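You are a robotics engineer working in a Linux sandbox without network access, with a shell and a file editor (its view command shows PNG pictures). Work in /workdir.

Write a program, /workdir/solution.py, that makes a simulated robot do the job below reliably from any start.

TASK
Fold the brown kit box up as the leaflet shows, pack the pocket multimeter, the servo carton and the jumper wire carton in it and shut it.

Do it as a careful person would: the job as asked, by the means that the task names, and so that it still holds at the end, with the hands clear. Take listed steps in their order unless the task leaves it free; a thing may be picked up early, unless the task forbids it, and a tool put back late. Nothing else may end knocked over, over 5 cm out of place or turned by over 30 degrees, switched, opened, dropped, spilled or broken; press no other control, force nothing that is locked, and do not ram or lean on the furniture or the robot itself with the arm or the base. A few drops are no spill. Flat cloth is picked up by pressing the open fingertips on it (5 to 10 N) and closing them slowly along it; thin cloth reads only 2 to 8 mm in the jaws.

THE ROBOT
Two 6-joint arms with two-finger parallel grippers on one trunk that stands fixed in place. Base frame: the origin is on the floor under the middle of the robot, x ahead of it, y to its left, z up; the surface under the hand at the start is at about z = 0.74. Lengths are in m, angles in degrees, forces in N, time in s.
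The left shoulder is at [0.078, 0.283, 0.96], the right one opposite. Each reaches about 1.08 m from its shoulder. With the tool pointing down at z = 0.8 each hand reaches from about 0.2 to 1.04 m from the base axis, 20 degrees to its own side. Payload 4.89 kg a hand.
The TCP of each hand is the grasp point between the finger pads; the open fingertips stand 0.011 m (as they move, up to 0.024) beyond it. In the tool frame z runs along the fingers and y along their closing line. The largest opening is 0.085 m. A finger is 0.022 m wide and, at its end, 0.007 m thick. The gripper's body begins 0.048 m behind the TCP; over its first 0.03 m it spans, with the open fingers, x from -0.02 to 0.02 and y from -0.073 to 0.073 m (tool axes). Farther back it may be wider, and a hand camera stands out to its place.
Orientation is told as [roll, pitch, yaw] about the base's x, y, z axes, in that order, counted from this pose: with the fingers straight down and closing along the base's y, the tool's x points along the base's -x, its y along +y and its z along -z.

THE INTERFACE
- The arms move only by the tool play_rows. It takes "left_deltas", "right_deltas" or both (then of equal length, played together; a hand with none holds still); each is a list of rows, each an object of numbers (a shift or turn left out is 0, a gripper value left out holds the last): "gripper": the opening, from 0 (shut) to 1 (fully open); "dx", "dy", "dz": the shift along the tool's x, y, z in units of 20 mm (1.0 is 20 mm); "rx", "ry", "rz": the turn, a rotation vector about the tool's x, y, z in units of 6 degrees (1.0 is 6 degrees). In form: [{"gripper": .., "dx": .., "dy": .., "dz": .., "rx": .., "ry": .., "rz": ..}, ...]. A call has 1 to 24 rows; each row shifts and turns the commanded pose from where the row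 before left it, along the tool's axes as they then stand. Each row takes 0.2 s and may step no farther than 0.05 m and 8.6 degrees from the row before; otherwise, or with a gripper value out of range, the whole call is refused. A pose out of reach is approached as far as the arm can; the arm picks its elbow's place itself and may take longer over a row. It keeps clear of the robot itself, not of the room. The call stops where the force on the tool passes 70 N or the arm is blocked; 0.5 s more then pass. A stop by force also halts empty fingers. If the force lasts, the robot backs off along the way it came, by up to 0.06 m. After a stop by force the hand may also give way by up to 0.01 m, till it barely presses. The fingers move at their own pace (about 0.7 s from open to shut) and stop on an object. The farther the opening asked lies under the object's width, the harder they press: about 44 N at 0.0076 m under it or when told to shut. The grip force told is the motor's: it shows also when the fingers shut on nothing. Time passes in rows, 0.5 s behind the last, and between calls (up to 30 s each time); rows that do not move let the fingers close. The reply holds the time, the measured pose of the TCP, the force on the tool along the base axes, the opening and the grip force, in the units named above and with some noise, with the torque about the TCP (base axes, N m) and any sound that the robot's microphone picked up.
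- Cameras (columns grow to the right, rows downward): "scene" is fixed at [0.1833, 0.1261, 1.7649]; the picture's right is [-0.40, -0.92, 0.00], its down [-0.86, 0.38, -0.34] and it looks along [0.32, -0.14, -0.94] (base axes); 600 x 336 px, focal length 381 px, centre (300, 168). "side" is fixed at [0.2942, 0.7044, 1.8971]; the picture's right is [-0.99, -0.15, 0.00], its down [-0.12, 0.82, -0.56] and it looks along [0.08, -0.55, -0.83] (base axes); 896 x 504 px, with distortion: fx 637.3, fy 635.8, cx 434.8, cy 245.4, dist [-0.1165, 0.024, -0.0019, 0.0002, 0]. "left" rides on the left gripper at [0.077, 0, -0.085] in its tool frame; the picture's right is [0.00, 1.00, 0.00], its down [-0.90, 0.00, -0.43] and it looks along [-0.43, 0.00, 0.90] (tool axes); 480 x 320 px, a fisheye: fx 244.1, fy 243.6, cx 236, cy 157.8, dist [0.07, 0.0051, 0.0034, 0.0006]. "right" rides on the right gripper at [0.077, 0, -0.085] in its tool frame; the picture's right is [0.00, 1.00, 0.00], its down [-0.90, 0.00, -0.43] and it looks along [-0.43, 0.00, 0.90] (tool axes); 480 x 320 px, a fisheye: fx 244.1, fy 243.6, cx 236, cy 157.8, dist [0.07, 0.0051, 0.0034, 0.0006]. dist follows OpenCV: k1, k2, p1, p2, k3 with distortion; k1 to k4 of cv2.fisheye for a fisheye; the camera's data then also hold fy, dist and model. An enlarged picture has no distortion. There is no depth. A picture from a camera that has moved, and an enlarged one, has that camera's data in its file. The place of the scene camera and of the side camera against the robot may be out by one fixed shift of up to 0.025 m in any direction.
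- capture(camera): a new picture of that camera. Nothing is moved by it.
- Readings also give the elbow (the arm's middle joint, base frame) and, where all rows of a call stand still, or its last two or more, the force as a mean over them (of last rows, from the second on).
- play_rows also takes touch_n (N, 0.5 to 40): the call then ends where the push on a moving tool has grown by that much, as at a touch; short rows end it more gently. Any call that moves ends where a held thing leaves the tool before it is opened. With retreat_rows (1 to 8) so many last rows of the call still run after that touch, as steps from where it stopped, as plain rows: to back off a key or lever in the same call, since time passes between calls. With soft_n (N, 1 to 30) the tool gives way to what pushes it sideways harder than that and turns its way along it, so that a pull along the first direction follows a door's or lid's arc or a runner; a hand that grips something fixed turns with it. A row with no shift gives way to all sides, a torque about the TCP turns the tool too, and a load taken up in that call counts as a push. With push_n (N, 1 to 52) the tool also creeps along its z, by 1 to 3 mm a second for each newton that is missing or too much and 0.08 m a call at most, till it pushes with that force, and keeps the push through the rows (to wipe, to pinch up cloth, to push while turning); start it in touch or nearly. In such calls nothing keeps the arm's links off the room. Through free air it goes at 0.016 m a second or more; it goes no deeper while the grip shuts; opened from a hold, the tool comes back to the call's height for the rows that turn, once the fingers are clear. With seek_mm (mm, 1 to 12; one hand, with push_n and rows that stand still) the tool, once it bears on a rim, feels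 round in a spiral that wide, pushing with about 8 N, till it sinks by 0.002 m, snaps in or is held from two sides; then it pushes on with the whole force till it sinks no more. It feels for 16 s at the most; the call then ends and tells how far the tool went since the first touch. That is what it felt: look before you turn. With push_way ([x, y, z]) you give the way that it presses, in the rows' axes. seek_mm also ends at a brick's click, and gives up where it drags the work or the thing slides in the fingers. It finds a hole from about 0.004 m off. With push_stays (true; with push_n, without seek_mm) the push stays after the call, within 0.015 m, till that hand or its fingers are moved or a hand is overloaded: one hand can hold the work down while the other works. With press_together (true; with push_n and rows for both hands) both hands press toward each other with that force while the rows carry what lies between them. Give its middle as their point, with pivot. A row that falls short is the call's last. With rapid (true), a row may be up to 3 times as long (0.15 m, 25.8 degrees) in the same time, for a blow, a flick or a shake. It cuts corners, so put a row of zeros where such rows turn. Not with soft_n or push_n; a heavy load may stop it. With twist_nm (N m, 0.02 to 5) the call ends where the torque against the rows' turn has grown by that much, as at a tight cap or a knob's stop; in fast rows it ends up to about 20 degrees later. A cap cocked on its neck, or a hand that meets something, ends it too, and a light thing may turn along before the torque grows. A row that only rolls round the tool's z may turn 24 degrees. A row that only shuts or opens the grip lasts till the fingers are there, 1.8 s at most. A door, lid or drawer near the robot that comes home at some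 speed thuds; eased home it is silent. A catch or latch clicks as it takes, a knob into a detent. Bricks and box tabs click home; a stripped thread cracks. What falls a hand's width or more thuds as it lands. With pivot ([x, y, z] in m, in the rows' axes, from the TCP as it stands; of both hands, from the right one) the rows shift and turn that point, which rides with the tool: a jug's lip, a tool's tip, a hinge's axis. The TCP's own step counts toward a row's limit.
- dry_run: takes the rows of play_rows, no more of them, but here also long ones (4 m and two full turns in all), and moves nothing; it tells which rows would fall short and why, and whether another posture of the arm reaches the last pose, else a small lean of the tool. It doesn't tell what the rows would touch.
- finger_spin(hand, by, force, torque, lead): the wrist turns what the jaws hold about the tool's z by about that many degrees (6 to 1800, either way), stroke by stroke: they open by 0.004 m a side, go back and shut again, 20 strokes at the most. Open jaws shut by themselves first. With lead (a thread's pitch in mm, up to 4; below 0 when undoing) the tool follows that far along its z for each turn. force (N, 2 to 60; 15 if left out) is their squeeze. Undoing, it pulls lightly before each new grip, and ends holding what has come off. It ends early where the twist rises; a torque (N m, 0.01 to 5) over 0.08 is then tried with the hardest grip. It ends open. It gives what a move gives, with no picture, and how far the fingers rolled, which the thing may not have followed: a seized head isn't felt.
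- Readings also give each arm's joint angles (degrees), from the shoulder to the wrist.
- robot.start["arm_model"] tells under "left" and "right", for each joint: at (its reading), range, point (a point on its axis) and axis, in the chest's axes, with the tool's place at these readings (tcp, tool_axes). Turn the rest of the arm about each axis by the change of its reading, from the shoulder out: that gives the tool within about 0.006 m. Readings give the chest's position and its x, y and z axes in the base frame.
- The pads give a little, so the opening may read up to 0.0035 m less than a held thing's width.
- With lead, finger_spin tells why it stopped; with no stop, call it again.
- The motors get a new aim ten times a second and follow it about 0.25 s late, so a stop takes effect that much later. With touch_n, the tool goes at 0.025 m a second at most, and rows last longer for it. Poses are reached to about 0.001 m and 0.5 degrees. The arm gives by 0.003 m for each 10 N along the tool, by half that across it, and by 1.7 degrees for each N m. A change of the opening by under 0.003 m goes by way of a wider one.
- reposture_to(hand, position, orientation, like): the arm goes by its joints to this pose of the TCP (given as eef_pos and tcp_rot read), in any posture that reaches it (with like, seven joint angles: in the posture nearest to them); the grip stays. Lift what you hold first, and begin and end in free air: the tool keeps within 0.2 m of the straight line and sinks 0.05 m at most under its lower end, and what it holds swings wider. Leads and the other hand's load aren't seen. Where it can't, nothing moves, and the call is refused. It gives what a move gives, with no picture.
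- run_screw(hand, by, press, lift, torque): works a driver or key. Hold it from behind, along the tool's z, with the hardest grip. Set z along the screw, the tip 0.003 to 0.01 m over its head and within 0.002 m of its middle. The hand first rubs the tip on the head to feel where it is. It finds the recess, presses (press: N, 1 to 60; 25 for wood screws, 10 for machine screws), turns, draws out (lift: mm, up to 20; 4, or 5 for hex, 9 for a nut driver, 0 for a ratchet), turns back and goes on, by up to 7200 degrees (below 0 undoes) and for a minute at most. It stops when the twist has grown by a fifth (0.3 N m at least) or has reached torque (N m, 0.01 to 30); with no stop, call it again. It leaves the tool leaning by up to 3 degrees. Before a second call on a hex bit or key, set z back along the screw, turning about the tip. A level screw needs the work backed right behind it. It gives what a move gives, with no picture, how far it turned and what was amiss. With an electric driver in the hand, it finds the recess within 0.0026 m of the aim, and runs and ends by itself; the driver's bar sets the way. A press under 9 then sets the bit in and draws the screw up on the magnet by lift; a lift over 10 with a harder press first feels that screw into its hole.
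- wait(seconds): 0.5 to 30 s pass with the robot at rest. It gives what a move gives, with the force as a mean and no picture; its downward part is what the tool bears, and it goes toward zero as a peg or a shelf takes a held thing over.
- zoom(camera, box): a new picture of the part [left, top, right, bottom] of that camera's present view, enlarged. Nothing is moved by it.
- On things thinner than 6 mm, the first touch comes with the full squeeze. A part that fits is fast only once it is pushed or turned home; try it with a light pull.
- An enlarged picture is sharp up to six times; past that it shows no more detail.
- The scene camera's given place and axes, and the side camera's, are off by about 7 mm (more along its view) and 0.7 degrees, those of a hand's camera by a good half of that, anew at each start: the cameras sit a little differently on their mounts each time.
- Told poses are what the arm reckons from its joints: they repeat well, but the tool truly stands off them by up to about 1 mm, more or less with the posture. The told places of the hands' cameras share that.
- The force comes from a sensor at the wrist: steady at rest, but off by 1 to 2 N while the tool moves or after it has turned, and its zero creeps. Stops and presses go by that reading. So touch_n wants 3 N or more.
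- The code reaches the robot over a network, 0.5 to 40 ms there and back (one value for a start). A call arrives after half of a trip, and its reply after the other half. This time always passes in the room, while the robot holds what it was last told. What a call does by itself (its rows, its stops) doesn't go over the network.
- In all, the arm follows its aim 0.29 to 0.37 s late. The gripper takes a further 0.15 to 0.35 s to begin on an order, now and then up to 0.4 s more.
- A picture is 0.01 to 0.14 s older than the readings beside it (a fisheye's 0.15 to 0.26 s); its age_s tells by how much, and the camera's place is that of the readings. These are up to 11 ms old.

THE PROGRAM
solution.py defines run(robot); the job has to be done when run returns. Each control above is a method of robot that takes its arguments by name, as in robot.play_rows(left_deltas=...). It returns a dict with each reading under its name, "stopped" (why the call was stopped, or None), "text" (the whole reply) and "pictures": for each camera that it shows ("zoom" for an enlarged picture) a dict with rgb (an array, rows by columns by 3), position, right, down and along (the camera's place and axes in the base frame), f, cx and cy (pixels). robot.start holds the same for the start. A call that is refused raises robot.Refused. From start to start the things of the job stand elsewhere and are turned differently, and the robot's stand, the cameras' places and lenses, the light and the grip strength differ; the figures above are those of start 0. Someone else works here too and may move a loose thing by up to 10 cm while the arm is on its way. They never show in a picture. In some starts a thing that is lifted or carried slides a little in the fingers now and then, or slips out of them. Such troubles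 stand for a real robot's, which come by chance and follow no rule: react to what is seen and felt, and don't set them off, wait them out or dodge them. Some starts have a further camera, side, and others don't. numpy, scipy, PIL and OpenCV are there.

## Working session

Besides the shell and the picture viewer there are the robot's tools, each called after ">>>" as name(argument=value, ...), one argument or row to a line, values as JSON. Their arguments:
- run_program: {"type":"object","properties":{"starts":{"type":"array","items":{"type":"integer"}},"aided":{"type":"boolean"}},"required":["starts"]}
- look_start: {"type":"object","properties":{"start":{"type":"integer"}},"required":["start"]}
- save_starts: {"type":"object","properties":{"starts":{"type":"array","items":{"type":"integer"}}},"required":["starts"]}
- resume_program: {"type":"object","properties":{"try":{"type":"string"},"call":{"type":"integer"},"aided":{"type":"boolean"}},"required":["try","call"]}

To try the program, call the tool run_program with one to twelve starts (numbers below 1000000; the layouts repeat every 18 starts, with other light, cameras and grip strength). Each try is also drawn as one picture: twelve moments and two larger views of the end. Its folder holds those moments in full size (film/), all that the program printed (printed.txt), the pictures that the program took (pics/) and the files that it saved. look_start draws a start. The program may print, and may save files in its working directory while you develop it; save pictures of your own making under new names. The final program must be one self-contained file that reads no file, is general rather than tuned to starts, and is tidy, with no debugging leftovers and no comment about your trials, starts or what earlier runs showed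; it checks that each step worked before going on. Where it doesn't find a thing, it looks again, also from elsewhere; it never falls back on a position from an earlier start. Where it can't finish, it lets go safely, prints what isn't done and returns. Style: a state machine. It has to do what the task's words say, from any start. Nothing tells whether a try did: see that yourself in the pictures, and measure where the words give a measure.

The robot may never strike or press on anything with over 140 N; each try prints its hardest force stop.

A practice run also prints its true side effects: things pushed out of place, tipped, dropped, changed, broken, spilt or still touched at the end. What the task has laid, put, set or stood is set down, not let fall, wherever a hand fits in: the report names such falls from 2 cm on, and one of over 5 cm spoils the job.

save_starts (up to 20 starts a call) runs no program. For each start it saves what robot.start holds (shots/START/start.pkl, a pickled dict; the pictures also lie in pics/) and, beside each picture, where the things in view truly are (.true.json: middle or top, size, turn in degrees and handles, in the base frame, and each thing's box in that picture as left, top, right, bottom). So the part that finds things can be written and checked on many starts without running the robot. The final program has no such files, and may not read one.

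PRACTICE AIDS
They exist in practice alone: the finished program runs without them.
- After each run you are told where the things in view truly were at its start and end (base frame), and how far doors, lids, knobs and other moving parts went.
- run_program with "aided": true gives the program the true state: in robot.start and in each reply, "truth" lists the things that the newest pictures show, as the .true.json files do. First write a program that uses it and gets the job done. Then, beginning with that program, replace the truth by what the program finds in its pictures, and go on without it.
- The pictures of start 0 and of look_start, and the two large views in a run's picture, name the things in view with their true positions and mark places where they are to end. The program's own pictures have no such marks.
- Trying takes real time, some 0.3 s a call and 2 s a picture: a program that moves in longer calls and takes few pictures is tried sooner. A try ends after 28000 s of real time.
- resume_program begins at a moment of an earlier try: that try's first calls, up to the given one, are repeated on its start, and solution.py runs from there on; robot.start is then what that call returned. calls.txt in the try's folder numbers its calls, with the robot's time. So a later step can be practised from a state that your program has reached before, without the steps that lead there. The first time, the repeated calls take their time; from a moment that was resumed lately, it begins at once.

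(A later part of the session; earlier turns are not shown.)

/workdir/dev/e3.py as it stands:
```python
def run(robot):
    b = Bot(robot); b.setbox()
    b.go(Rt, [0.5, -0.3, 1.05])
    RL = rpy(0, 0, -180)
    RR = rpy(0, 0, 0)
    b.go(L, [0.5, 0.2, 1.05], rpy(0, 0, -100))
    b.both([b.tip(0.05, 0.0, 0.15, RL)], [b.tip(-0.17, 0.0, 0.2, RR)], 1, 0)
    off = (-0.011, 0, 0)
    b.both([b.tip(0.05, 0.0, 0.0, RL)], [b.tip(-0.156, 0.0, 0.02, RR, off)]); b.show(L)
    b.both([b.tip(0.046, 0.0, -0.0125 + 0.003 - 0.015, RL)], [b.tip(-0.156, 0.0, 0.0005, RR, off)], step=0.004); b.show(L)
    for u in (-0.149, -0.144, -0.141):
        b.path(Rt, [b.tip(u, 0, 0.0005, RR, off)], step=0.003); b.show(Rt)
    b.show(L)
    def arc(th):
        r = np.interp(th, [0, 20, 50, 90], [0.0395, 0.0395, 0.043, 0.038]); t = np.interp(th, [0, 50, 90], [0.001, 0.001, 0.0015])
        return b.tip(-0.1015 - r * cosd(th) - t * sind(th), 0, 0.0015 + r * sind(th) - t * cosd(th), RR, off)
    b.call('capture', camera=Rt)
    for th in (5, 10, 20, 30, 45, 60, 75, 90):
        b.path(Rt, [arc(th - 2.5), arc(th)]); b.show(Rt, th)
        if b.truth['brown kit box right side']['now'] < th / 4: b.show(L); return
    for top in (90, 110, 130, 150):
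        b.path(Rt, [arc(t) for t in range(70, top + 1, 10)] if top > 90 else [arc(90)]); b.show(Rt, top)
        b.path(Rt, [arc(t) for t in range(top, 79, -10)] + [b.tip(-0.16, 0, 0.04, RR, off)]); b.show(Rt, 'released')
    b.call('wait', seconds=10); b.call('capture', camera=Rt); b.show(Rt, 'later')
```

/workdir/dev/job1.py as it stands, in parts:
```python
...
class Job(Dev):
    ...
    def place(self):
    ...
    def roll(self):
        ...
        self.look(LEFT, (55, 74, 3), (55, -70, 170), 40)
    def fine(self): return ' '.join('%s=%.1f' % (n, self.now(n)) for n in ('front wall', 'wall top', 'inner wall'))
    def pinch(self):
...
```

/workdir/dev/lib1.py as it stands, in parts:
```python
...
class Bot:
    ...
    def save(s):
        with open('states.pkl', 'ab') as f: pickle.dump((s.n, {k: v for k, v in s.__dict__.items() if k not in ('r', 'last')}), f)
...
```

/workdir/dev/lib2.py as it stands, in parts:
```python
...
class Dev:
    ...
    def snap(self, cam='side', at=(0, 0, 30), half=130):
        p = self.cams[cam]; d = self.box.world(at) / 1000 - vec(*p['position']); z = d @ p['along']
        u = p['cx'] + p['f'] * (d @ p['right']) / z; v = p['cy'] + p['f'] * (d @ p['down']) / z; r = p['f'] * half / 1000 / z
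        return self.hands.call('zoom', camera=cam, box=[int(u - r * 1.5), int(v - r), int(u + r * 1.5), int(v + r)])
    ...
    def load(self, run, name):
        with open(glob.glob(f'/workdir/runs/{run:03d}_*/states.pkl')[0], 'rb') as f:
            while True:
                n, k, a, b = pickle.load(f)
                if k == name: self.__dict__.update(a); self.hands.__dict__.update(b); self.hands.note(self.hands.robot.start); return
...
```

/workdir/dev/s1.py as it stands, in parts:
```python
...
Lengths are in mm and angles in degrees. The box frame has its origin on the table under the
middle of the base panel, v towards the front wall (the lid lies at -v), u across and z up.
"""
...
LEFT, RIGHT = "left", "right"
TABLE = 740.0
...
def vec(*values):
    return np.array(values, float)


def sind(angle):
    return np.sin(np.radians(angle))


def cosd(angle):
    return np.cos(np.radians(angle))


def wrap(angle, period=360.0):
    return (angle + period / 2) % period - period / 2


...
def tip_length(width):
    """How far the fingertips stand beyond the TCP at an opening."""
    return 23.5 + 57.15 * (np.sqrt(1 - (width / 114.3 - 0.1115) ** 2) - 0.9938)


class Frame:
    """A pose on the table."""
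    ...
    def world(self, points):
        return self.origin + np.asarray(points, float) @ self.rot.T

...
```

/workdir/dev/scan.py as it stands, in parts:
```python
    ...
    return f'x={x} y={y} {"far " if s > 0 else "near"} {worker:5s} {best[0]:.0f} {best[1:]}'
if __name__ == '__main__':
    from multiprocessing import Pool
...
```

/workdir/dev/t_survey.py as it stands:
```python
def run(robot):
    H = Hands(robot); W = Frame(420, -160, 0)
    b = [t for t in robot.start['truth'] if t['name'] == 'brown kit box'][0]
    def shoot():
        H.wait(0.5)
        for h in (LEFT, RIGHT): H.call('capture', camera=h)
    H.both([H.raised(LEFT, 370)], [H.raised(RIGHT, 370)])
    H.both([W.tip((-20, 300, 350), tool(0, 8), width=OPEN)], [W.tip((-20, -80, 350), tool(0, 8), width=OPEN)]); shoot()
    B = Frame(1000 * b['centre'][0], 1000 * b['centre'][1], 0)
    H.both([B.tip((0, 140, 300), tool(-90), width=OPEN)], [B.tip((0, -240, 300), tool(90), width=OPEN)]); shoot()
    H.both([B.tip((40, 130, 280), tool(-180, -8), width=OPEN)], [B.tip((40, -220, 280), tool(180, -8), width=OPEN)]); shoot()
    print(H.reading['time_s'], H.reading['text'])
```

View /tmp/m.png

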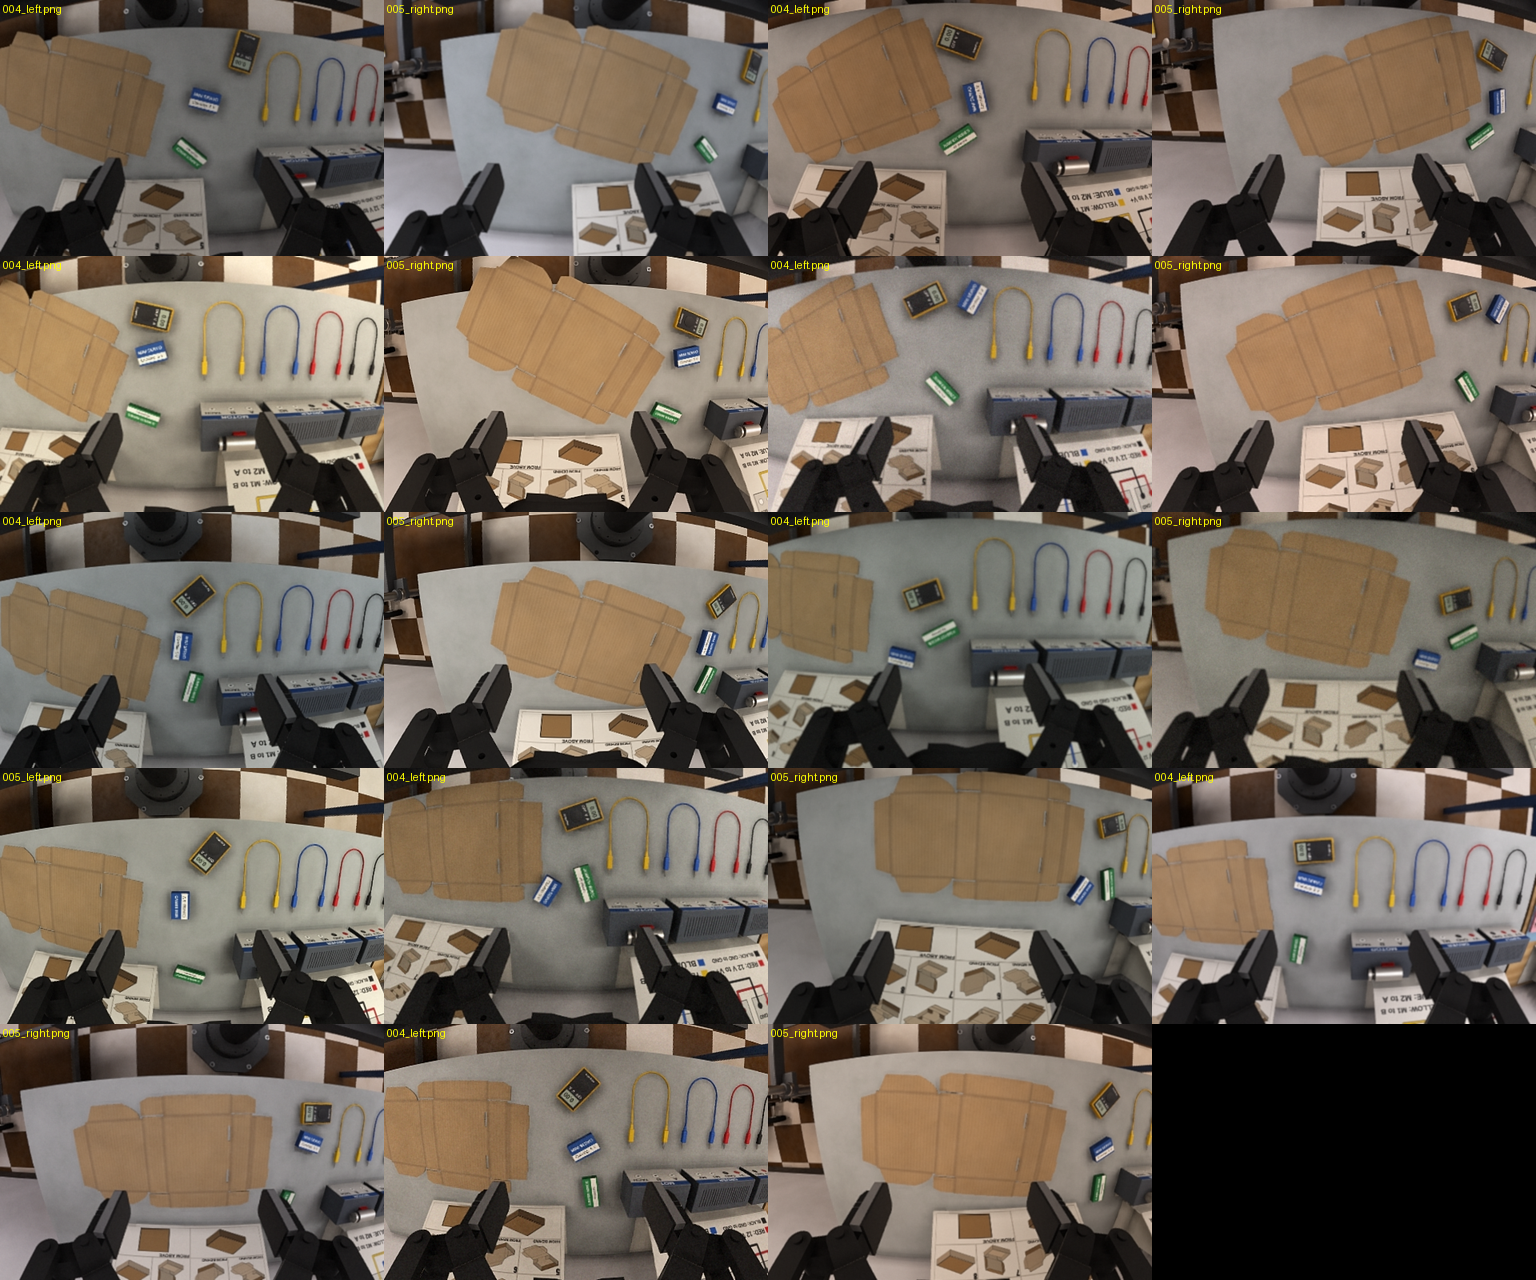

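```bash
cd /workdir/dev; cat > s2.py <<'E'
# ---------------------------------------------------------------------------- the box's pattern

CARD = 3.0
WALL = 48.0
SIDE_U, WING_U = 101.5, 97.0
FRONT_V, BACK_V, LID_V, FLAP_V, EAR_V = 81.5, -81.5, -129.7, -282.5, 78.0
NEAR, FAR = -1, 1

Panel = namedtuple("Panel", "parent hinge out corners")


def pattern():
    """The blank's panels, parents first: hinge point, way out from the hinge, corners when flat."""
    def panel(parent, hinge, out, outline):
        return Panel(parent, vec(*hinge, CARD / 2), vec(*out, 0),
                     np.array([(u, v, z) for u, v in outline for z in (0, CARD)], float))

    def across(parent, hinge_v, *half):
        return panel(parent, (0, hinge_v), (0, np.sign(hinge_v)),
                     [(side * u, v) for u, v in half for side in (NEAR, FAR)])

    def beside(parent, side, hinge, out, *outline):
        return panel(parent, (side * hinge[0], hinge[1]), (side * out[0], out[1]),
                     [(side * u, v) for u, v in outline])

    panels = {
        "base": across(None, FRONT_V, (SIDE_U, FRONT_V), (SIDE_U, BACK_V)),
        "front": across("base", FRONT_V, (SIDE_U, FRONT_V), (SIDE_U, 129.7)),
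        "top": across("front", 129.7, (97, 129.7), (97, 136.3)),
        "inner": across("top", 136.3, (97, 136.3), (96, 182.5)),
        "back": across("base", BACK_V, (SIDE_U, BACK_V), (SIDE_U, LID_V)),
        "lid": across("back", LID_V, (WING_U, LID_V), (WING_U, FLAP_V)),
        "flap": across("lid", FLAP_V, (92, FLAP_V), (81, -322.5)),
    }
    for side in (NEAR, FAR):
        panels["side", side] = beside("base", side, (SIDE_U, 0), (1, 0), (SIDE_U, EAR_V),
                                      (149.5, EAR_V), (149.5, -EAR_V), (SIDE_U, -EAR_V))
        panels["wing", side] = beside("lid", side, (WING_U, 0), (1, 0), (WING_U, -136), (112, -140),
                                      (125, -152), (137, -180), (137, -264), (WING_U, -275))
        for end in (1, -1):
            panels["ear", side, end] = beside(
                ("side", side), side, (0, end * EAR_V), (0, end), (104, end * EAR_V),
                (104, end * 135), (138, end * 135), (148, end * 125), (148, end * EAR_V))
    return panels


PANELS = pattern()


def folded(folds):
    """Each panel's corners in the box frame, with the creases at the given angles."""
    poses, corners = {None: (np.eye(3), np.zeros(3))}, {}
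    for name, panel in PANELS.items():
        rot, shift = poses[panel.parent]
        angle = folds.get(name, 0.0)
        if angle:
            up = vec(0, 0, 1)
            bend = (np.eye(3) + sind(angle) * (np.outer(up, panel.out) - np.outer(panel.out, up))
                    + (cosd(angle) - 1) * (np.outer(up, up) + np.outer(panel.out, panel.out)))
            rot, shift = rot @ bend, shift + rot @ (panel.hinge - bend @ panel.hinge)
        poses[name] = rot, shift
        corners[name] = panel.corners @ rot.T + shift
    return corners


# ---------------------------------------------------------------------------- pictures

Lens = namedtuple("Lens", "mount table card")
Sighting = namedtuple("Sighting", "box folds match seen")
Edges = namedtuple("Edges", "first second share normal rays tried panel")


class View:
    """One picture of a hand camera. The mount is its turn and shift against the told place."""

    def __init__(self, picture, hand, obstacles):
        self.data, self.hand = picture, hand
        self.told_centre = 1000 * vec(*picture["position"])
        self.told_axes = np.array([picture["right"], picture["down"], picture["along"]], float).T
        self.set_mount(np.zeros(6))
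        self.rgb = picture["rgb"].astype(np.float32) + 2
        self.table, self.card = np.ones(3), None
        clear = np.full(self.rgb.shape[:2], 1, np.uint8)
        for centre, radius in obstacles:
            offset = (centre - self.centre) @ self.axes
            distance = np.linalg.norm(offset)
            if distance > radius and offset[2] > 0.1 * distance:
                size = 1.15 * picture["f"] * np.arcsin(radius / distance)
                cv2.circle(clear, tuple(map(int, self.pixels(centre))), int(size), 0, -1)
        self.clear = clear.astype(np.float32)

    def mounted(self, mount):
        return (self.told_centre + self.told_axes @ mount[3:],
                self.told_axes @ Rotation.from_rotvec(np.radians(mount[:3])).as_matrix())

    def set_mount(self, mount):
        self.centre, self.axes = self.mounted(mount)

    def pixels(self, points):
        data = self.data
        x, y, z = np.moveaxis((points - self.centre) @ self.axes, -1, 0)
        radius = np.hypot(x, y) + 1e-9
        angle = np.minimum(np.arctan2(radius, z), 1.5)
        scale = angle * np.polyval([*data["dist"][::-1], 1], angle ** 2) / radius
        return np.stack([data["cx"] + data["f"] * x * scale,
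                         data["cy"] + data["fy"] * y * scale], -1) - 0.5

    def sample(self, flat, height=0.0):
        """White-balanced colours at (x, y) points over the table, and where they can be seen."""
        points = np.concatenate([flat, np.full(flat.shape[:-1] + (1,), TABLE + height)], -1)
        where = self.pixels(points).astype(np.float32)
        colour = cv2.remap(self.rgb, where, None, cv2.INTER_LINEAR, borderMode=cv2.BORDER_REPLICATE)
        return colour / self.table, cv2.remap(self.clear, where, None, cv2.INTER_LINEAR) > 0.99

    def cardness(self, colour):
        """0 for the table's hue, 1 for the card's."""
        return warmth(colour) / self.card


def warmth(colour):
    return np.log(colour[..., 0] / colour[..., 2])


def greenness(colour):
    return np.log(colour[..., 1] / np.sqrt(colour[..., 0] * colour[..., 2]))


def shadow(points, centre, height=0.0):
    """Where the rays from a camera through the points meet a level plane."""
    drop = np.maximum(centre[2] - points[..., 2:], 10.0)
    return centre[:2] + (points[..., :2] - centre[:2]) * (centre[2] - TABLE - height) / drop


def grid(middle, half, pitch):
    """Points on the table: x grows along the rows, y down the columns."""
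    offsets = np.arange(-half, half + pitch / 2, pitch)
    return np.stack(np.meshgrid(middle[0] + offsets, middle[1] + offsets), -1)


def learn_colours(view):
    """The table is the commonest near-grey under the camera, the card the commonest brown."""
    view.table = np.ones(3)
    colour, seen = view.sample(grid(view.centre[:2] + (120, 0), 260, 5))
    colour = colour[seen]
    warm, green = warmth(colour), greenness(colour)
    lit = (colour.mean(1) > 0.5 * np.median(colour.mean(1))) & (np.abs(green) < 0.15)
    grey, brown = lit & (np.abs(warm) < 0.25), lit & (warm > 0.35) & (warm < 0.9)
    if grey.sum() < 200 or brown.sum() < 200:
        return None
    table = np.median(colour[grey], 0)
    return table, float(np.median(warm[brown]) - warmth(table))


def card_evidence(view, points):
    """+1 where the picture shows card, -1 where it shows something else, 0 where it can't tell."""
    colour, seen = view.sample(points)
    hue = view.cardness(colour)
    evidence = np.clip(np.minimum(4 * hue - 2, 5.5 - 3 * hue), -1, 1)
    evidence[np.abs(greenness(colour)) > 0.25] = -1
    return (evidence * (seen & (colour.mean(-1) > 0.22))).astype(np.float32)


def silhouette(view, box, corners, points):
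    pitch = points[0, 1, 0] - points[0, 0, 0]
    mask = np.zeros(points.shape[:2], np.uint8)
    for panel in corners.values():
        outline = (shadow(box.world(panel), view.centre) - points[0, 0]) / pitch
        cv2.fillConvexPoly(mask, cv2.convexHull(np.int32(np.round(outline * 16))), 1, shift=4)
    return mask


def search_box(view, guess, folds, turns):
    """The pose whose silhouette covers most card and least else, within 25 cm of the guess."""
    pitch, corners = 5.0, folded(folds)
    field, patch = grid(guess.origin, 630, pitch), grid(guess.origin, 380, pitch)
    evidence, best = card_evidence(view, field), (-np.inf, guess)
    for yaw in guess.yaw + turns:
        mask = silhouette(view, Frame(guess.x, guess.y, yaw), corners, patch)
        _, score, _, at = cv2.minMaxLoc(
            cv2.matchTemplate(evidence, mask.astype(np.float32), cv2.TM_CCORR))
        if score > best[0]:
            best = score, Frame(guess.x + at[0] * pitch - 250, guess.y + at[1] * pitch - 250, wrap(yaw))
    return best[1]


def search_fold(view, box, folds, name, angles):
    """The angle of one crease that explains the picture best; in doubt, the expected one."""
    points = grid(box.world((0, -70, 0)), 400, 2.0)
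    evidence = card_evidence(view, points)
    scores = [(evidence * silhouette(view, box, folded({**folds, name: angle}), points)).sum()
              - 0.7 * abs(angle - folds.get(name, 0.0)) for angle in angles]
    return float(angles[int(np.argmax(scores))])


def find_edges(view, box, folds, reach):
    """Looks for the step from card to table across the silhouette of the expected box."""
    corners = folded(folds)
    flat = shadow(box.world(np.concatenate(list(corners.values()))), view.centre)
    hulls, samples, start = [], [], 0
    for number, panel in enumerate(corners.values()):
        hull = start + cv2.convexHull(np.float32(flat[start:start + len(panel)]), returnPoints=False)[:, 0]
        start += len(panel)
        along = flat[np.roll(hull, -1)] - flat[hull]
        length = np.linalg.norm(along, axis=1) + 1e-9
        normal = along[:, ::-1] * (1, -1) / length[:, None]
        hulls.append((normal, (normal * flat[hull]).sum(1)))
        for first, second, size, out in zip(hull, np.roll(hull, -1), length, normal):
            samples += [(first, second, at / size, *out, number) for at in np.arange(4, size - 3, 4.0)]
    samples = np.array(samples)
    first, second, number = (samples[:, column].astype(int) for column in (0, 1, 5))
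    share, normal = samples[:, 2:3], samples[:, 3:5]
    points = flat[first] * (1 - share) + flat[second] * share
    probes = points[:, None] + normal[:, None] * vec(0.1, 3, 7)[:, None]
    free = ~np.any([(probes @ normals.T < limits).all(-1).any(-1) for normals, limits in hulls], 0)
    first, second, number, share, normal, points = (
        values[free] for values in (first, second, number, share, normal, points))

    def lifted(xy):
        return np.column_stack([xy, np.full(len(xy), TABLE)])

    pixel = 1 / np.linalg.norm(view.pixels(lifted(points + normal)) - view.pixels(lifted(points)), axis=1)
    steps = np.arange(-reach - 4, reach + 4.1, 0.5)
    colour, seen = view.sample(points[:, None] + (normal * pixel[:, None])[:, None] * steps[:, None])
    hue, rows = view.cardness(colour), np.arange(len(points))[:, None]
    spots = np.arange(8, len(steps) - 8)
    likeness = np.clip(hue, 0, 1)
    contrast = sum(likeness[:, spots - k] - likeness[:, spots + k] for k in range(1, 7)) / 6
    spot = spots[np.argmax(contrast - 0.15 * np.abs(steps[spots]) / reach, 1)][:, None]
    inside = colour[rows, spot - np.arange(5, 9)].mean(1)
    outside = colour[rows, spot + np.arange(5, 9)].mean(1)
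    tried = seen[rows, spot + np.arange(-8, 9)].all(1) & (outside.mean(1) > 0.22) & (pixel < 4.5)
    good = (tried & (np.abs(view.cardness(inside) - 1.1) < 0.45) & (view.cardness(outside) < 0.4)
            & (view.cardness(outside) > -0.5) & (inside.mean(1) > 0.2))
    window = colour[rows, spot + np.arange(-5, 6)]
    tint, high, low = (values[..., 0] - values[..., 2] for values in (window, inside, outside))
    cover = (tint - low[:, None]) / np.maximum(high - low, 1e-3)[:, None]
    offset = steps[spot[:, 0]] + 0.5 * (np.clip(cover, -0.2, 1.2).sum(1) - 5.5)
    rays = (lifted(points + normal * (offset * pixel)[:, None]) - view.centre) @ view.axes
    return Edges(first[good], second[good], share[good], normal[good] / pixel[good, None],
                 rays[good], np.bincount(number[tried], minlength=len(PANELS)), number[good])


def edge_errors(edges, corners, centre, axes):
    """How many pixels the edges that were found lie outside the model's silhouette."""
    flat = shadow(corners, centre)
    model = flat[edges.first] * (1 - edges.share) + flat[edges.second] * edges.share
    return ((shadow(centre + edges.rays @ axes.T, centre) - model) * edges.normal).sum(1)


def fit_box(views, box, folds, loose=(), mounts=None):
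    """Fits the box's pose, the loose creases and, if given, the camera mounts to the pictures."""
    hands = sorted(mounts or ())
    start = np.concatenate([(box.x, box.y, box.yaw), [folds.get(name, 0.0) for name in loose],
                            *(mounts[hand] for hand in hands)])
    spread = np.concatenate([(20, 20, 5), [6] * len(loose), *([0.2] * 3 + [2] * 3 for _ in hands)])
    prior = np.concatenate([start[:3 + len(loose)], np.zeros(6 * len(hands))])

    def unpack(values):
        return (Frame(*values[:3]), {**folds, **dict(zip(loose, values[3:]))},
                dict(zip(hands, values[3 + len(loose):].reshape(-1, 6))))

    def errors(values, found):
        pose, angles, fitted = unpack(values)
        corners = pose.world(np.concatenate(list(folded(angles).values())))
        return np.concatenate([
            edge_errors(edges, corners, *(view.mounted(fitted[view.hand]) if fitted else (view.centre, view.axes)))
            for view, edges in zip(views, found)])

    values = start
    for reach, softness in ((9, 2.0), (5, 1.0), (3, 0.5), (3, 0.5)):
        found = [find_edges(view, *unpack(values)[:2], reach) for view in views]

        def costs(trial):
            error = errors(trial, found)
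            robust = np.sign(error) * softness * np.sqrt(np.log1p((error / softness) ** 2))
            return np.concatenate([robust, (trial - prior) / spread])

        values = least_squares(costs, values, x_scale=spread, max_nfev=12).x
        for view in views if mounts else ():
            view.set_mount(unpack(values)[2][view.hand])
    box, folds, fitted = unpack(values)
    if mounts:
        mounts.update(fitted)
    panels = np.concatenate([edges.panel for edges in found])
    hits = np.bincount(panels[np.abs(errors(values, found)) < 1.3], minlength=len(PANELS))
    tried = sum(edges.tried for edges in found)
    return Sighting(box, folds, hits.sum() / max(tried.sum(), 60), dict(zip(PANELS, zip(hits, tried))))

E
cat > vt.py <<'E'
import glob, json, pickle, sys, time
from PIL import Image
exec(open('/workdir/dev/s1.py').read()); exec(open('/workdir/dev/s2.py').read())
np.set_printoptions(precision=2, suppress=True, linewidth=200)
def loadp(f):
    p=json.load(open(f.replace('.png','.json'))); p['rgb']=np.array(Image.open(f).convert('RGB')); return p
def own(p, w=85):
    A=np.array([p['right'],p['down'],p['along']]).T; C=np.array([[0,1,0],[-0.902,0,-0.431],[-0.431,0,0.902]]).T
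    R=A@C.T; t=1000*np.array(p['position'])-R@vec(77,0,-85)
    return [(t+R@vec(0,s*(w/2+a),z),r) for s in (1,-1) for a,z,r in ((4,tip_length(w)-8,15),(6,-12,17),(12,-30,22),(8,-50,28))]
def truebox(n):
    th={}
    for f in glob.glob(f'/workdir/shots/{n}/pics/*.true.json'):
        for t in json.load(open(f))['things']: th[t['name']]=t
    return th
def survey(n, run=36):
    fs=[f for f in sorted(glob.glob(f'/workdir/runs/{run:03d}_start{n}/pics/*.png')) if '000_' not in f]
    views=[]
    for f in fs:
        p=loadp(f); views.append(View(p, LEFT if 'left' in f else RIGHT, own(p)))
    for h in (LEFT,RIGHT):
        c=learn_colours([v for v in views if v.hand==h][0])
        for v in views:
            if v.hand==h: v.table,v.card=c
    box=search_box(views[1],Frame(420,-160,0),{},np.arange(-180,180,4.0))
    mounts={LEFT:np.zeros(6),RIGHT:np.zeros(6)}
    s=fit_box(views,box,{},(),mounts)
    return views,box,s,mounts
if __name__=='__main__':
    acc=0;cnt=0
    for n in (0,1,2,3,4,5,9,10,13,14,15,17):
        t=time.time(); views,b0,s,m=survey(n); T=truebox(n)['brown kit box']; b=s.box
        print(n,'coarse %.0f %.0f %.0f'%(b0.x-b.x,b0.y-b.y,b0.yaw-b.yaw),'err %.1f %.1f %.1f'%(b.x-1000*T['centre'][0],b.y-1000*T['centre'][1],wrap(b.yaw-T['yaw']+180)),'match %.2f'%s.match,'card %.2f %.2f'%(views[0].card,views[1].card),m[LEFT],m[RIGHT],'%.1fs'%(time.time()-t))
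        U,V=np.meshgrid(np.arange(-170,170,.4),np.arange(200,-340,-.4)); P=b.world(np.stack([U,V,0*U],-1))[...,:2]
        for v in views[2:]:
            c,seen=v.sample(P,2); acc=acc+c*seen[...,None]; cnt=cnt+seen[...,None]
    im=np.uint8(np.clip(acc/np.maximum(cnt,1)*170,0,255)); np.save('/tmp/avg.npy',im)
    im=im.copy()
    for c in folded({}).values():
        q=np.stack([(c[:,0]+170)/.4,(200-c[:,1])/.4],1); cv2.polylines(im,[cv2.convexHull(np.int32(q*16))],True,(255,0,0),1,cv2.LINE_AA,4)
    a=np.load('/tmp/avg.npy'); im[:,:425]=a[:,:425]
    Image.fromarray(im).save('/tmp/m.png')
E
python3 vt.py
```

```text
0 coarse 4 -3 -2 err 0.5 -0.1 0.4 match 0.90 card 0.51 0.49 [ 0.41  0.19  0.22 -0.83  2.27  4.07] [ 0.13 -0.07  0.28  2.52 -1.96 -0.01] 1.1s
1 coarse 0 3 -2 err 0.6 0.1 0.5 match 0.91 card 0.50 0.48 [-0.36  0.03 -0.19 -0.2   1.92  1.95] [-0.26  0.04  0.13 -0.44 -0.89 -2.67] 0.7s
2 coarse -8 8 1 err 1.4 0.2 -0.0 match 0.90 card 0.52 0.52 [ 0.13 -0.    0.08  4.97  1.07 13.21] [-0.08 -0.35  0.25 -3.9   2.8  -3.9 ] 0.7s
3 coarse 2 -1 0 err -0.1 0.3 -0.1 match 0.92 card 0.49 0.49 [-0.17 -0.34 -0.25  2.79  2.04 -1.92] [ 0.02  0.06  0.19 -1.14 -0.91  1.19] 0.7s
4 coarse -1 -3 -0 err 1.5 1.8 0.1 match 0.84 card 0.48 0.49 [-0.14  0.    0.18  1.23  1.98  0.48] [ 0.15  0.16 -0.02  2.6   1.1  -7.06] 0.8s
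5 coarse 3 -6 1 err -0.2 0.2 -0.3 match 0.93 card 0.48 0.48 [ 0.52 -0.3  -0.33  3.02 -1.48 -7.21] [ 0.18 -0.03  0.15  2.98 -1.79 -2.89] 0.8s
9 coarse -3 7 2 err 1.1 0.3 -0.6 match 0.95 card 0.50 0.48 [ 0.18  0.07  0.63  2.11 -0.4   5.04] [ 0.06 -0.32  0.28 -1.19  3.   -2.09] 0.8s
10 coarse 2 -3 0 err 0.2 0.3 -0.4 match 0.94 card 0.51 0.51 [ -0.19  -0.27   0.02  -1.46   3.1  -13.8 ] [ 0.27  0.28 -0.41  3.42  1.8  -5.06] 0.7s
13 coarse 4 5 3 err 0.7 0.7 -0.5 match 0.92 card 0.50 0.49 [ 0.17  0.09  0.    0.95 -1.54 -1.83] [-0.03 -0.08  0.38 -0.62 -3.93 -8.24] 0.7s
14 coarse -2 5 -2 err -0.2 0.3 -0.3 match 0.86 card 0.51 0.51 [ 0.28 -0.14  0.29  1.18 -0.29 -5.44] [ 0.15 -0.1   0.19 -2.35 -0.24  4.52] 0.7s
15 coarse 8 8 -1 err -0.1 0.2 0.4 match 0.92 card 0.48 0.47 [-0.14  0.22 -0.37 -0.11 -0.82  0.98] [ 0.18 -0.25  0.22 -2.91 -2.99 -2.59] 0.7s
17 coarse -1 0 1 err -0.1 -0.2 -0.3 match 0.93 card 0.50 0.49 [-0.25 -0.16 -0.35 -0.85  1.36  3.25] [ 0.42  0.3   0.1  -1.97  1.58  3.97] 0.7s
```

View /tmp/m.png

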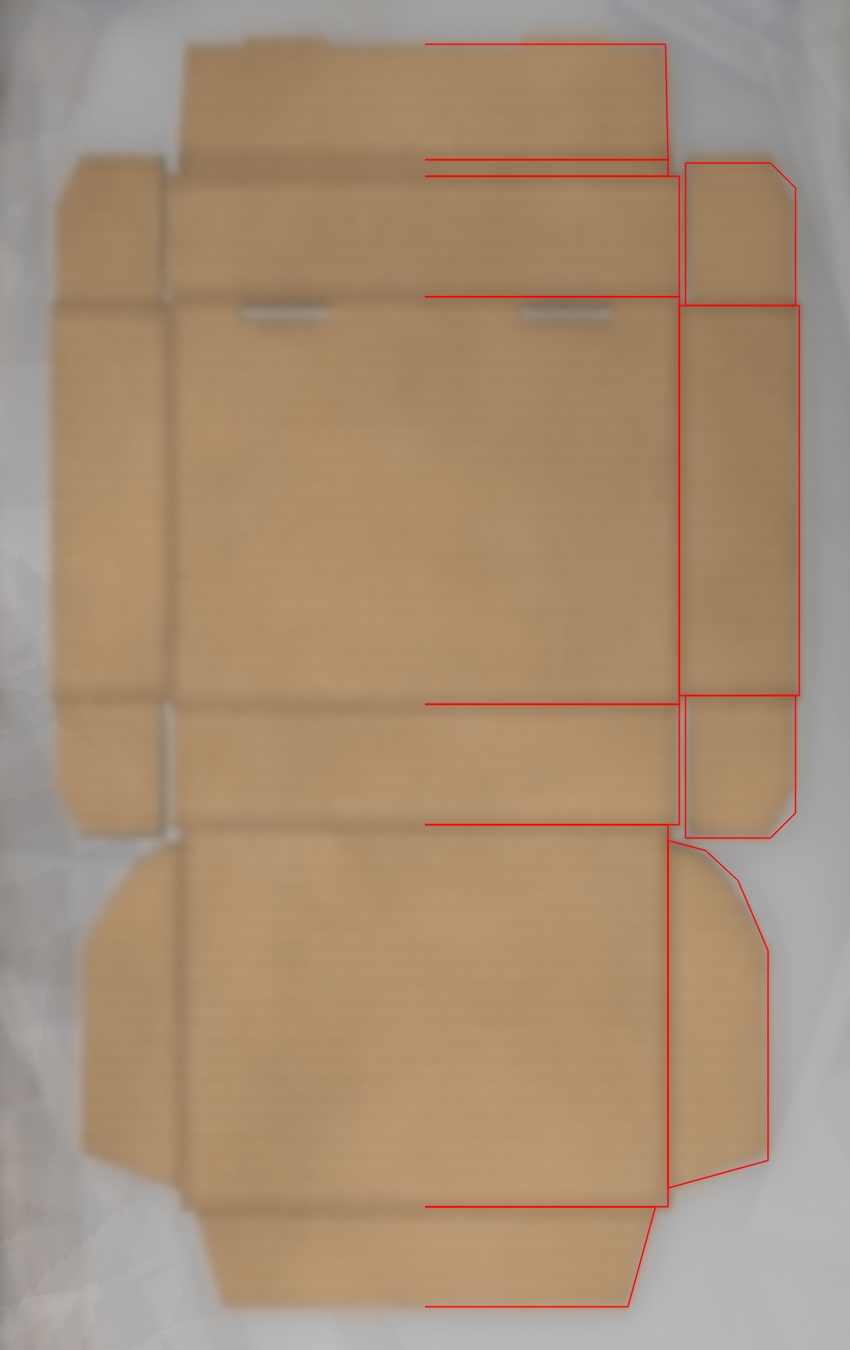

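```bash
cd /workdir/dev; python3 - <<'E'
s=open('s2.py').read()
s=s.replace('''(WING_U, -136), (112, -140),
                                      (125, -152), (137, -180), (137, -264), (WING_U, -275))''','''(WING_U, -136.5), (113, -143),
                                      (126, -157), (137, -179), (137, -261), (WING_U, -276))''')
s=s.replace('''        for end in (1, -1):
            panels["ear", side, end] = beside(
                ("side", side), side, (0, end * EAR_V), (0, end), (104, end * EAR_V),
                (104, end * 135), (138, end * 135), (148, end * 125), (148, end * EAR_V))''','''        for end, root, tip in ((1, 78.0, 138.5), (-1, -78.0, -134.5)):
            panels["ear", side, end] = beside(
                ("side", side), side, (0, root), (0, end), (104.5, root), (104.5, tip),
                (138, tip), (148, tip - 20 * end), (148, root))''')
s=s.replace("(92, FLAP_V)","(91, FLAP_V)").replace("[0.2] * 3 + [2] * 3 for","[0.3] * 3 + [3, 3, 7] for").replace('(97, 129.7), (97, 136.3)','(98, 129.7), (98, 136.3)').replace('(97, 136.3), (96, 182.5)','(98, 136.3), (95.5, 182.5)')
open('s2.py','w').write(s)
E
cat > /tmp/res.py <<'E'
exec(open('/workdir/dev/vt.py').read().split("if __name__")[0])
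from collections import defaultdict
R=defaultdict(list); C=np.concatenate(list(folded({}).values())); names=list(PANELS)
for n in (0,1,2,3,4,5,9,10,13,14,15,17):
    views,b0,s,m=survey(n); TB=truebox(n); b=s.box
    # better truth from all parts
    loc={'':(0,0),' lid':(0,-206.1),' lid flap':(0,-302.5),' back wall':(0,-105.6),' front wall':(0,105.6),' left side':(125.5,0),' right side':(-125.5,0),' wall top':(0,133)}
    P=np.array([loc[k] for k in loc if 'brown kit box'+k in TB]); Q=1000*np.array([TB['brown kit box'+k]['centre'][:2] for k in loc if 'brown kit box'+k in TB])
    r=least_squares(lambda p:(Frame(*p).world(np.c_[P,0*P[:,0]])[:,:2]-Q).ravel(),[b.x,b.y,b.yaw]).x
    print(n,len(P),'err',np.array([b.x,b.y,b.yaw])-r,'match %.2f'%s.match,m[LEFT][3:],m[RIGHT][3:])
    for v in views:
        e=find_edges(v,b,{},3); err=edge_errors(e,b.world(C),v.centre,v.axes)/np.linalg.norm(e.normal,axis=1)
        for i,j,sh,x in zip(e.first,e.second,e.share[:,0],err):
            a,c=(abs(C[i,0]),C[i,1]),(abs(C[j,0]),C[j,1])
            if a>c: a,c,sh=c,a,1-sh
            R[a,c].append((sh,x))
for k,v in sorted(R.items()):
    v=np.array(v)
    if len(v)>60: print(np.array(k).ravel(),len(v),np.array([np.median(v[(v[:,0]>=a)&(v[:,0]<a+.334),1]) if ((v[:,0]>=a)&(v[:,0]<a+.334)).any() else np.nan for a in (0,.333,.666)]))
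E
python3 /tmp/res.py
```

```text
0 2 err [ 0.15 -0.52 -0.4 ] match 0.92 [-1.87  1.94  4.15] [ 3.25 -1.8  -0.19]
1 6 err [ 0.49 -0.51  0.4 ] match 0.96 [-0.4   1.5   2.11] [-0.39 -1.59 -2.73]
2 5 err [ 1.19  0.34 -0.24] match 0.96 [ 5.23  0.88 13.44] [-3.93  2.97 -3.99]
3 6 err [-0.56  0.31 -0.23] match 0.97 [ 3.1   1.44 -1.67] [-0.81 -1.13  1.13]
4 4 err [ 1.2   1.27 -0.04] match 0.87 [1.28 1.67 0.57] [ 2.25  2.4  -7.59]
5 5 err [-0.17 -0.36 -0.02] match 0.97 [ 2.22 -1.47 -7.39] [ 4.02 -2.63 -2.84]
9 6 err [ 0.88 -0.39 -0.11] match 0.98 [ 1.6  -1.36  5.37] [-0.76  3.77 -2.36]
10 6 err [ 0.34 -0.29  0.04] match 0.97 [ -2.58   2.37 -14.01] [ 4.54  1.94 -5.26]
13 5 err [ 0.49  0.14 -0.04] match 0.97 [ 0.78 -1.95 -1.64] [-0.44 -4.23 -8.45]
14 2 err [ 0.04 -0.08 -0.  ] match 0.89 [ 1.15 -0.71 -5.38] [-2.29 -0.62  4.37]
15 4 err [ 0.03 -0.13  0.2 ] match 0.97 [-1.36 -2.21  1.25] [-2.26 -3.68 -2.64]
17 4 err [ 0.   -0.69 -0.07] match 0.97 [-1.23  0.73  3.56] [-2.07  2.09  3.88]
[  81.  -322.5   81.  -322.5] 2230 [0.05 0.05 0.08]
[  81.  -322.5   91.  -282.5] 1004 [-0.07  0.34  0.82]
[ 95.5 182.5  95.5 182.5] 3129 [ 1.6  -0.04  1.36]
[ 95.5 182.5  98.  136.3] 1226 [0.21 0.29 0.32]
[  97.  -282.5   97.  -282.5] 100 [1.22  nan 0.8 ]
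[  97.  -282.5   97.  -129.7] 168 [0.68  nan 0.3 ]
[  97. -276.  137. -261.] 1051 [ 0.35  0.02 -0.32]
[ 104.5 -134.5  138.  -134.5] 687 [-2.61 -1.42 -1.2 ]
[104.5 138.5 138.  138.5] 829 [-0.41 -0.34 -0.42]
[ 113. -143.  126. -157.] 486 [-0.51 -0.48 -1.07]
[ 126. -157.  137. -179.] 580 [-1.06 -0.7  -0.68]
[ 137. -261.  137. -179.] 2061 [-0.05 -0.04 -0.05]
[ 138.  -134.5  148.  -114.5] 432 [-0.82 -0.7  -0.72]
[138.  138.5 148.  118.5] 428 [-0.49 -0.48 -0.54]
[ 148.  -114.5  148.   -78. ] 846 [-0.36 -0.36 -0.35]
[148.   78.  148.  118.5] 953 [-0.38 -0.38 -0.42]
[149.5 -78.  149.5  78. ] 4052 [-0.07 -0.06 -0.05]
```

```bash
cd /workdir/dev; python3 - <<'E'
s=open('s2.py').read()
s=s.replace('''(WING_U, -136.5), (113, -143),
                                      (126, -157), (137, -179), (137, -261), (WING_U, -276))''','''(WING_U, -136.5), (113, -143.5),
                                      (125, -157.5), (137, -180), (137, -260.5), (WING_U, -276.5))''')
s=s.replace("(1, 78.0, 138.5), (-1, -78.0, -134.5)","(1, EAR_V, 138.0), (-1, -EAR_V, -133.3)").replace("(138, tip), (148, tip - 20 * end), (148, root)","(137.6, tip), (147.6, tip - 20 * end), (147.6, root)").replace("(91, FLAP_V)","(92, FLAP_V)")
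open('s2.py','w').write(s)
E
cat > /tmp/o.py <<'E'
exec(open('/workdir/dev/vt.py').read().split("if __name__")[0])
rows=[]
for n in (0,2,5,10,13,14):
    views,b0,s,m=survey(n); b=s.box; T=truebox(n)
    X,Y=np.meshgrid(np.arange(0,380,2.)+b.x,np.arange(-400,300,2.)+b.y,indexing='ij'); P=np.stack([X,Y],-1)
    r=[]
    for v in (views[1],views[2],views[3],views[4]):
        c,seen=v.sample(P); im=np.uint8(np.clip(c*150*(0.5+0.5*seen[...,None]),0,255)).copy()
        lf=T['box leaflet']; k=int((1000*lf['centre'][0]-96.5-b.x)/2); im[k,:12]=(255,0,0); r.append(im)
    rows.append(np.hstack(r))
Image.fromarray(np.vstack(rows)).save('/tmp/m.png')
E
python3 /tmp/o.py
```

```text
(no output)
```

View /tmp/m.png

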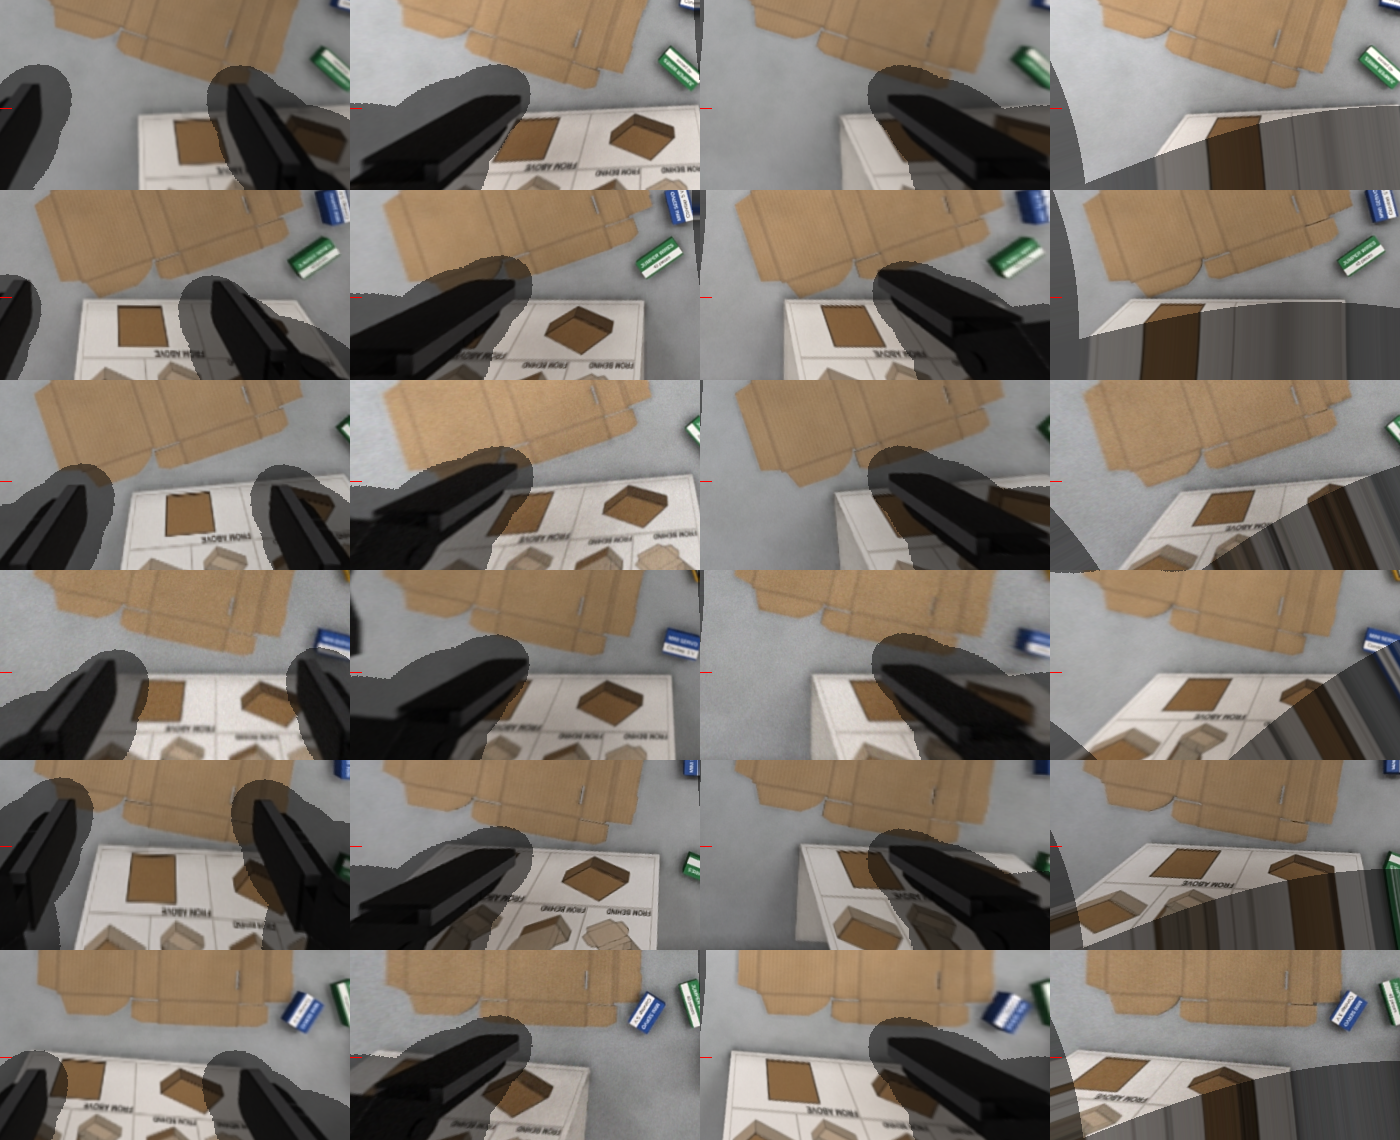

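```bash
cd /workdir/dev; cat > /tmp/o.py <<'E'
exec(open('/workdir/dev/vt.py').read().split("if __name__")[0])
rows=[]
for n in (0,4,10,15):
    views,b0,s,m=survey(n); T=truebox(n); r=[]
    for k in ('pocket multimeter','servo carton','jumper wire carton'):
        t=T[k]; F=Frame(1000*t['centre'][0],1000*t['centre'][1],t['yaw'])
        U,V=np.meshgrid(np.arange(-60,60,.5),np.arange(-60,60,.5)); P=F.world(np.stack([U,V,0*U],-1))[...,:2]
        for v in (views[0],views[4]):
            c,seen=v.sample(P,1000*t['size'][2]); r.append(np.uint8(np.clip(c*150,0,255)))
            if v is views[0]:
                ins=(abs(U)<500*t['size'][0])&(abs(V)<500*t['size'][1]); f=lambda a:np.percentile(a[ins],[3,15,30,50,70,85,97])
                print(n,k[:6],'w',f(warmth(c)),'g',f(greenness(c)),'l',f(c.mean(-1)))
    rows.append(np.hstack(r))
Image.fromarray(np.vstack(rows)).save('/tmp/m.png')
E
python3 /tmp/o.py
```

```text
0 pocket w [-0.05 -0.02  0.    0.03  0.31  0.56  0.93] g [-0.05 -0.03 -0.02  0.03  0.07  0.1   0.22] l [0.31 0.34 0.36 0.48 0.69 0.82 1.02]
0 servo  w [-1.15 -1.03 -0.75 -0.4  -0.08  0.04  0.06] g [-0.1  -0.09 -0.07 -0.06 -0.03 -0.01 -0.  ] l [0.55 0.58 0.63 0.91 1.23 1.47 1.58]
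0 jumper w [-0.29 -0.21 -0.15 -0.08  0.02  0.05  0.06] g [-0.    0.01  0.08  0.26  0.41  0.52  0.62] l [0.5  0.55 0.65 0.9  1.23 1.46 1.61]
4 pocket w [-0.03 -0.    0.01  0.04  0.39  0.66  0.88] g [-0.05 -0.03 -0.02  0.05  0.08  0.15  0.24] l [0.29 0.31 0.33 0.46 0.69 0.86 1.05]
4 servo  w [-1.11 -1.01 -0.75 -0.46 -0.19 -0.06 -0.02] g [-0.09 -0.07 -0.06 -0.05 -0.02  0.    0.01] l [0.56 0.59 0.63 0.88 1.17 1.37 1.45]
4 jumper w [-0.19 -0.15 -0.13 -0.1  -0.07 -0.05 -0.01] g [0.01 0.03 0.1  0.26 0.38 0.47 0.54] l [0.51 0.57 0.65 0.86 1.13 1.31 1.43]
10 pocket w [-0.06 -0.03  0.    0.03  0.47  0.69  0.9 ] g [-0.05 -0.03 -0.01  0.06  0.09  0.14  0.21] l [0.28 0.3  0.32 0.54 0.72 0.86 1.06]
10 servo  w [-1.23 -0.97 -0.66 -0.4  -0.06  0.01  0.04] g [-0.09 -0.08 -0.07 -0.05 -0.03 -0.01 -0.  ] l [0.55 0.62 0.75 0.96 1.29 1.43 1.53]
10 jumper w [-0.26 -0.18 -0.12 -0.06  0.01  0.03  0.05] g [-0.    0.01  0.07  0.23  0.35  0.46  0.58] l [0.56 0.63 0.74 0.98 1.31 1.5  1.67]
15 pocket w [-0.06 -0.03 -0.01  0.02  0.44  0.67  0.82] g [-0.05 -0.04 -0.03  0.05  0.08  0.13  0.2 ] l [0.28 0.3  0.32 0.49 0.67 0.81 1.01]
15 servo  w [-1.14 -0.98 -0.67 -0.35 -0.11  0.01  0.04] g [-0.09 -0.08 -0.07 -0.05 -0.02 -0.    0.  ] l [0.57 0.59 0.67 0.89 1.19 1.36 1.45]
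15 jumper w [-0.25 -0.17 -0.12 -0.04  0.02  0.04  0.06] g [0.   0.02 0.07 0.2  0.34 0.44 0.56] l [0.46 0.53 0.61 0.79 1.06 1.2  1.34]
```

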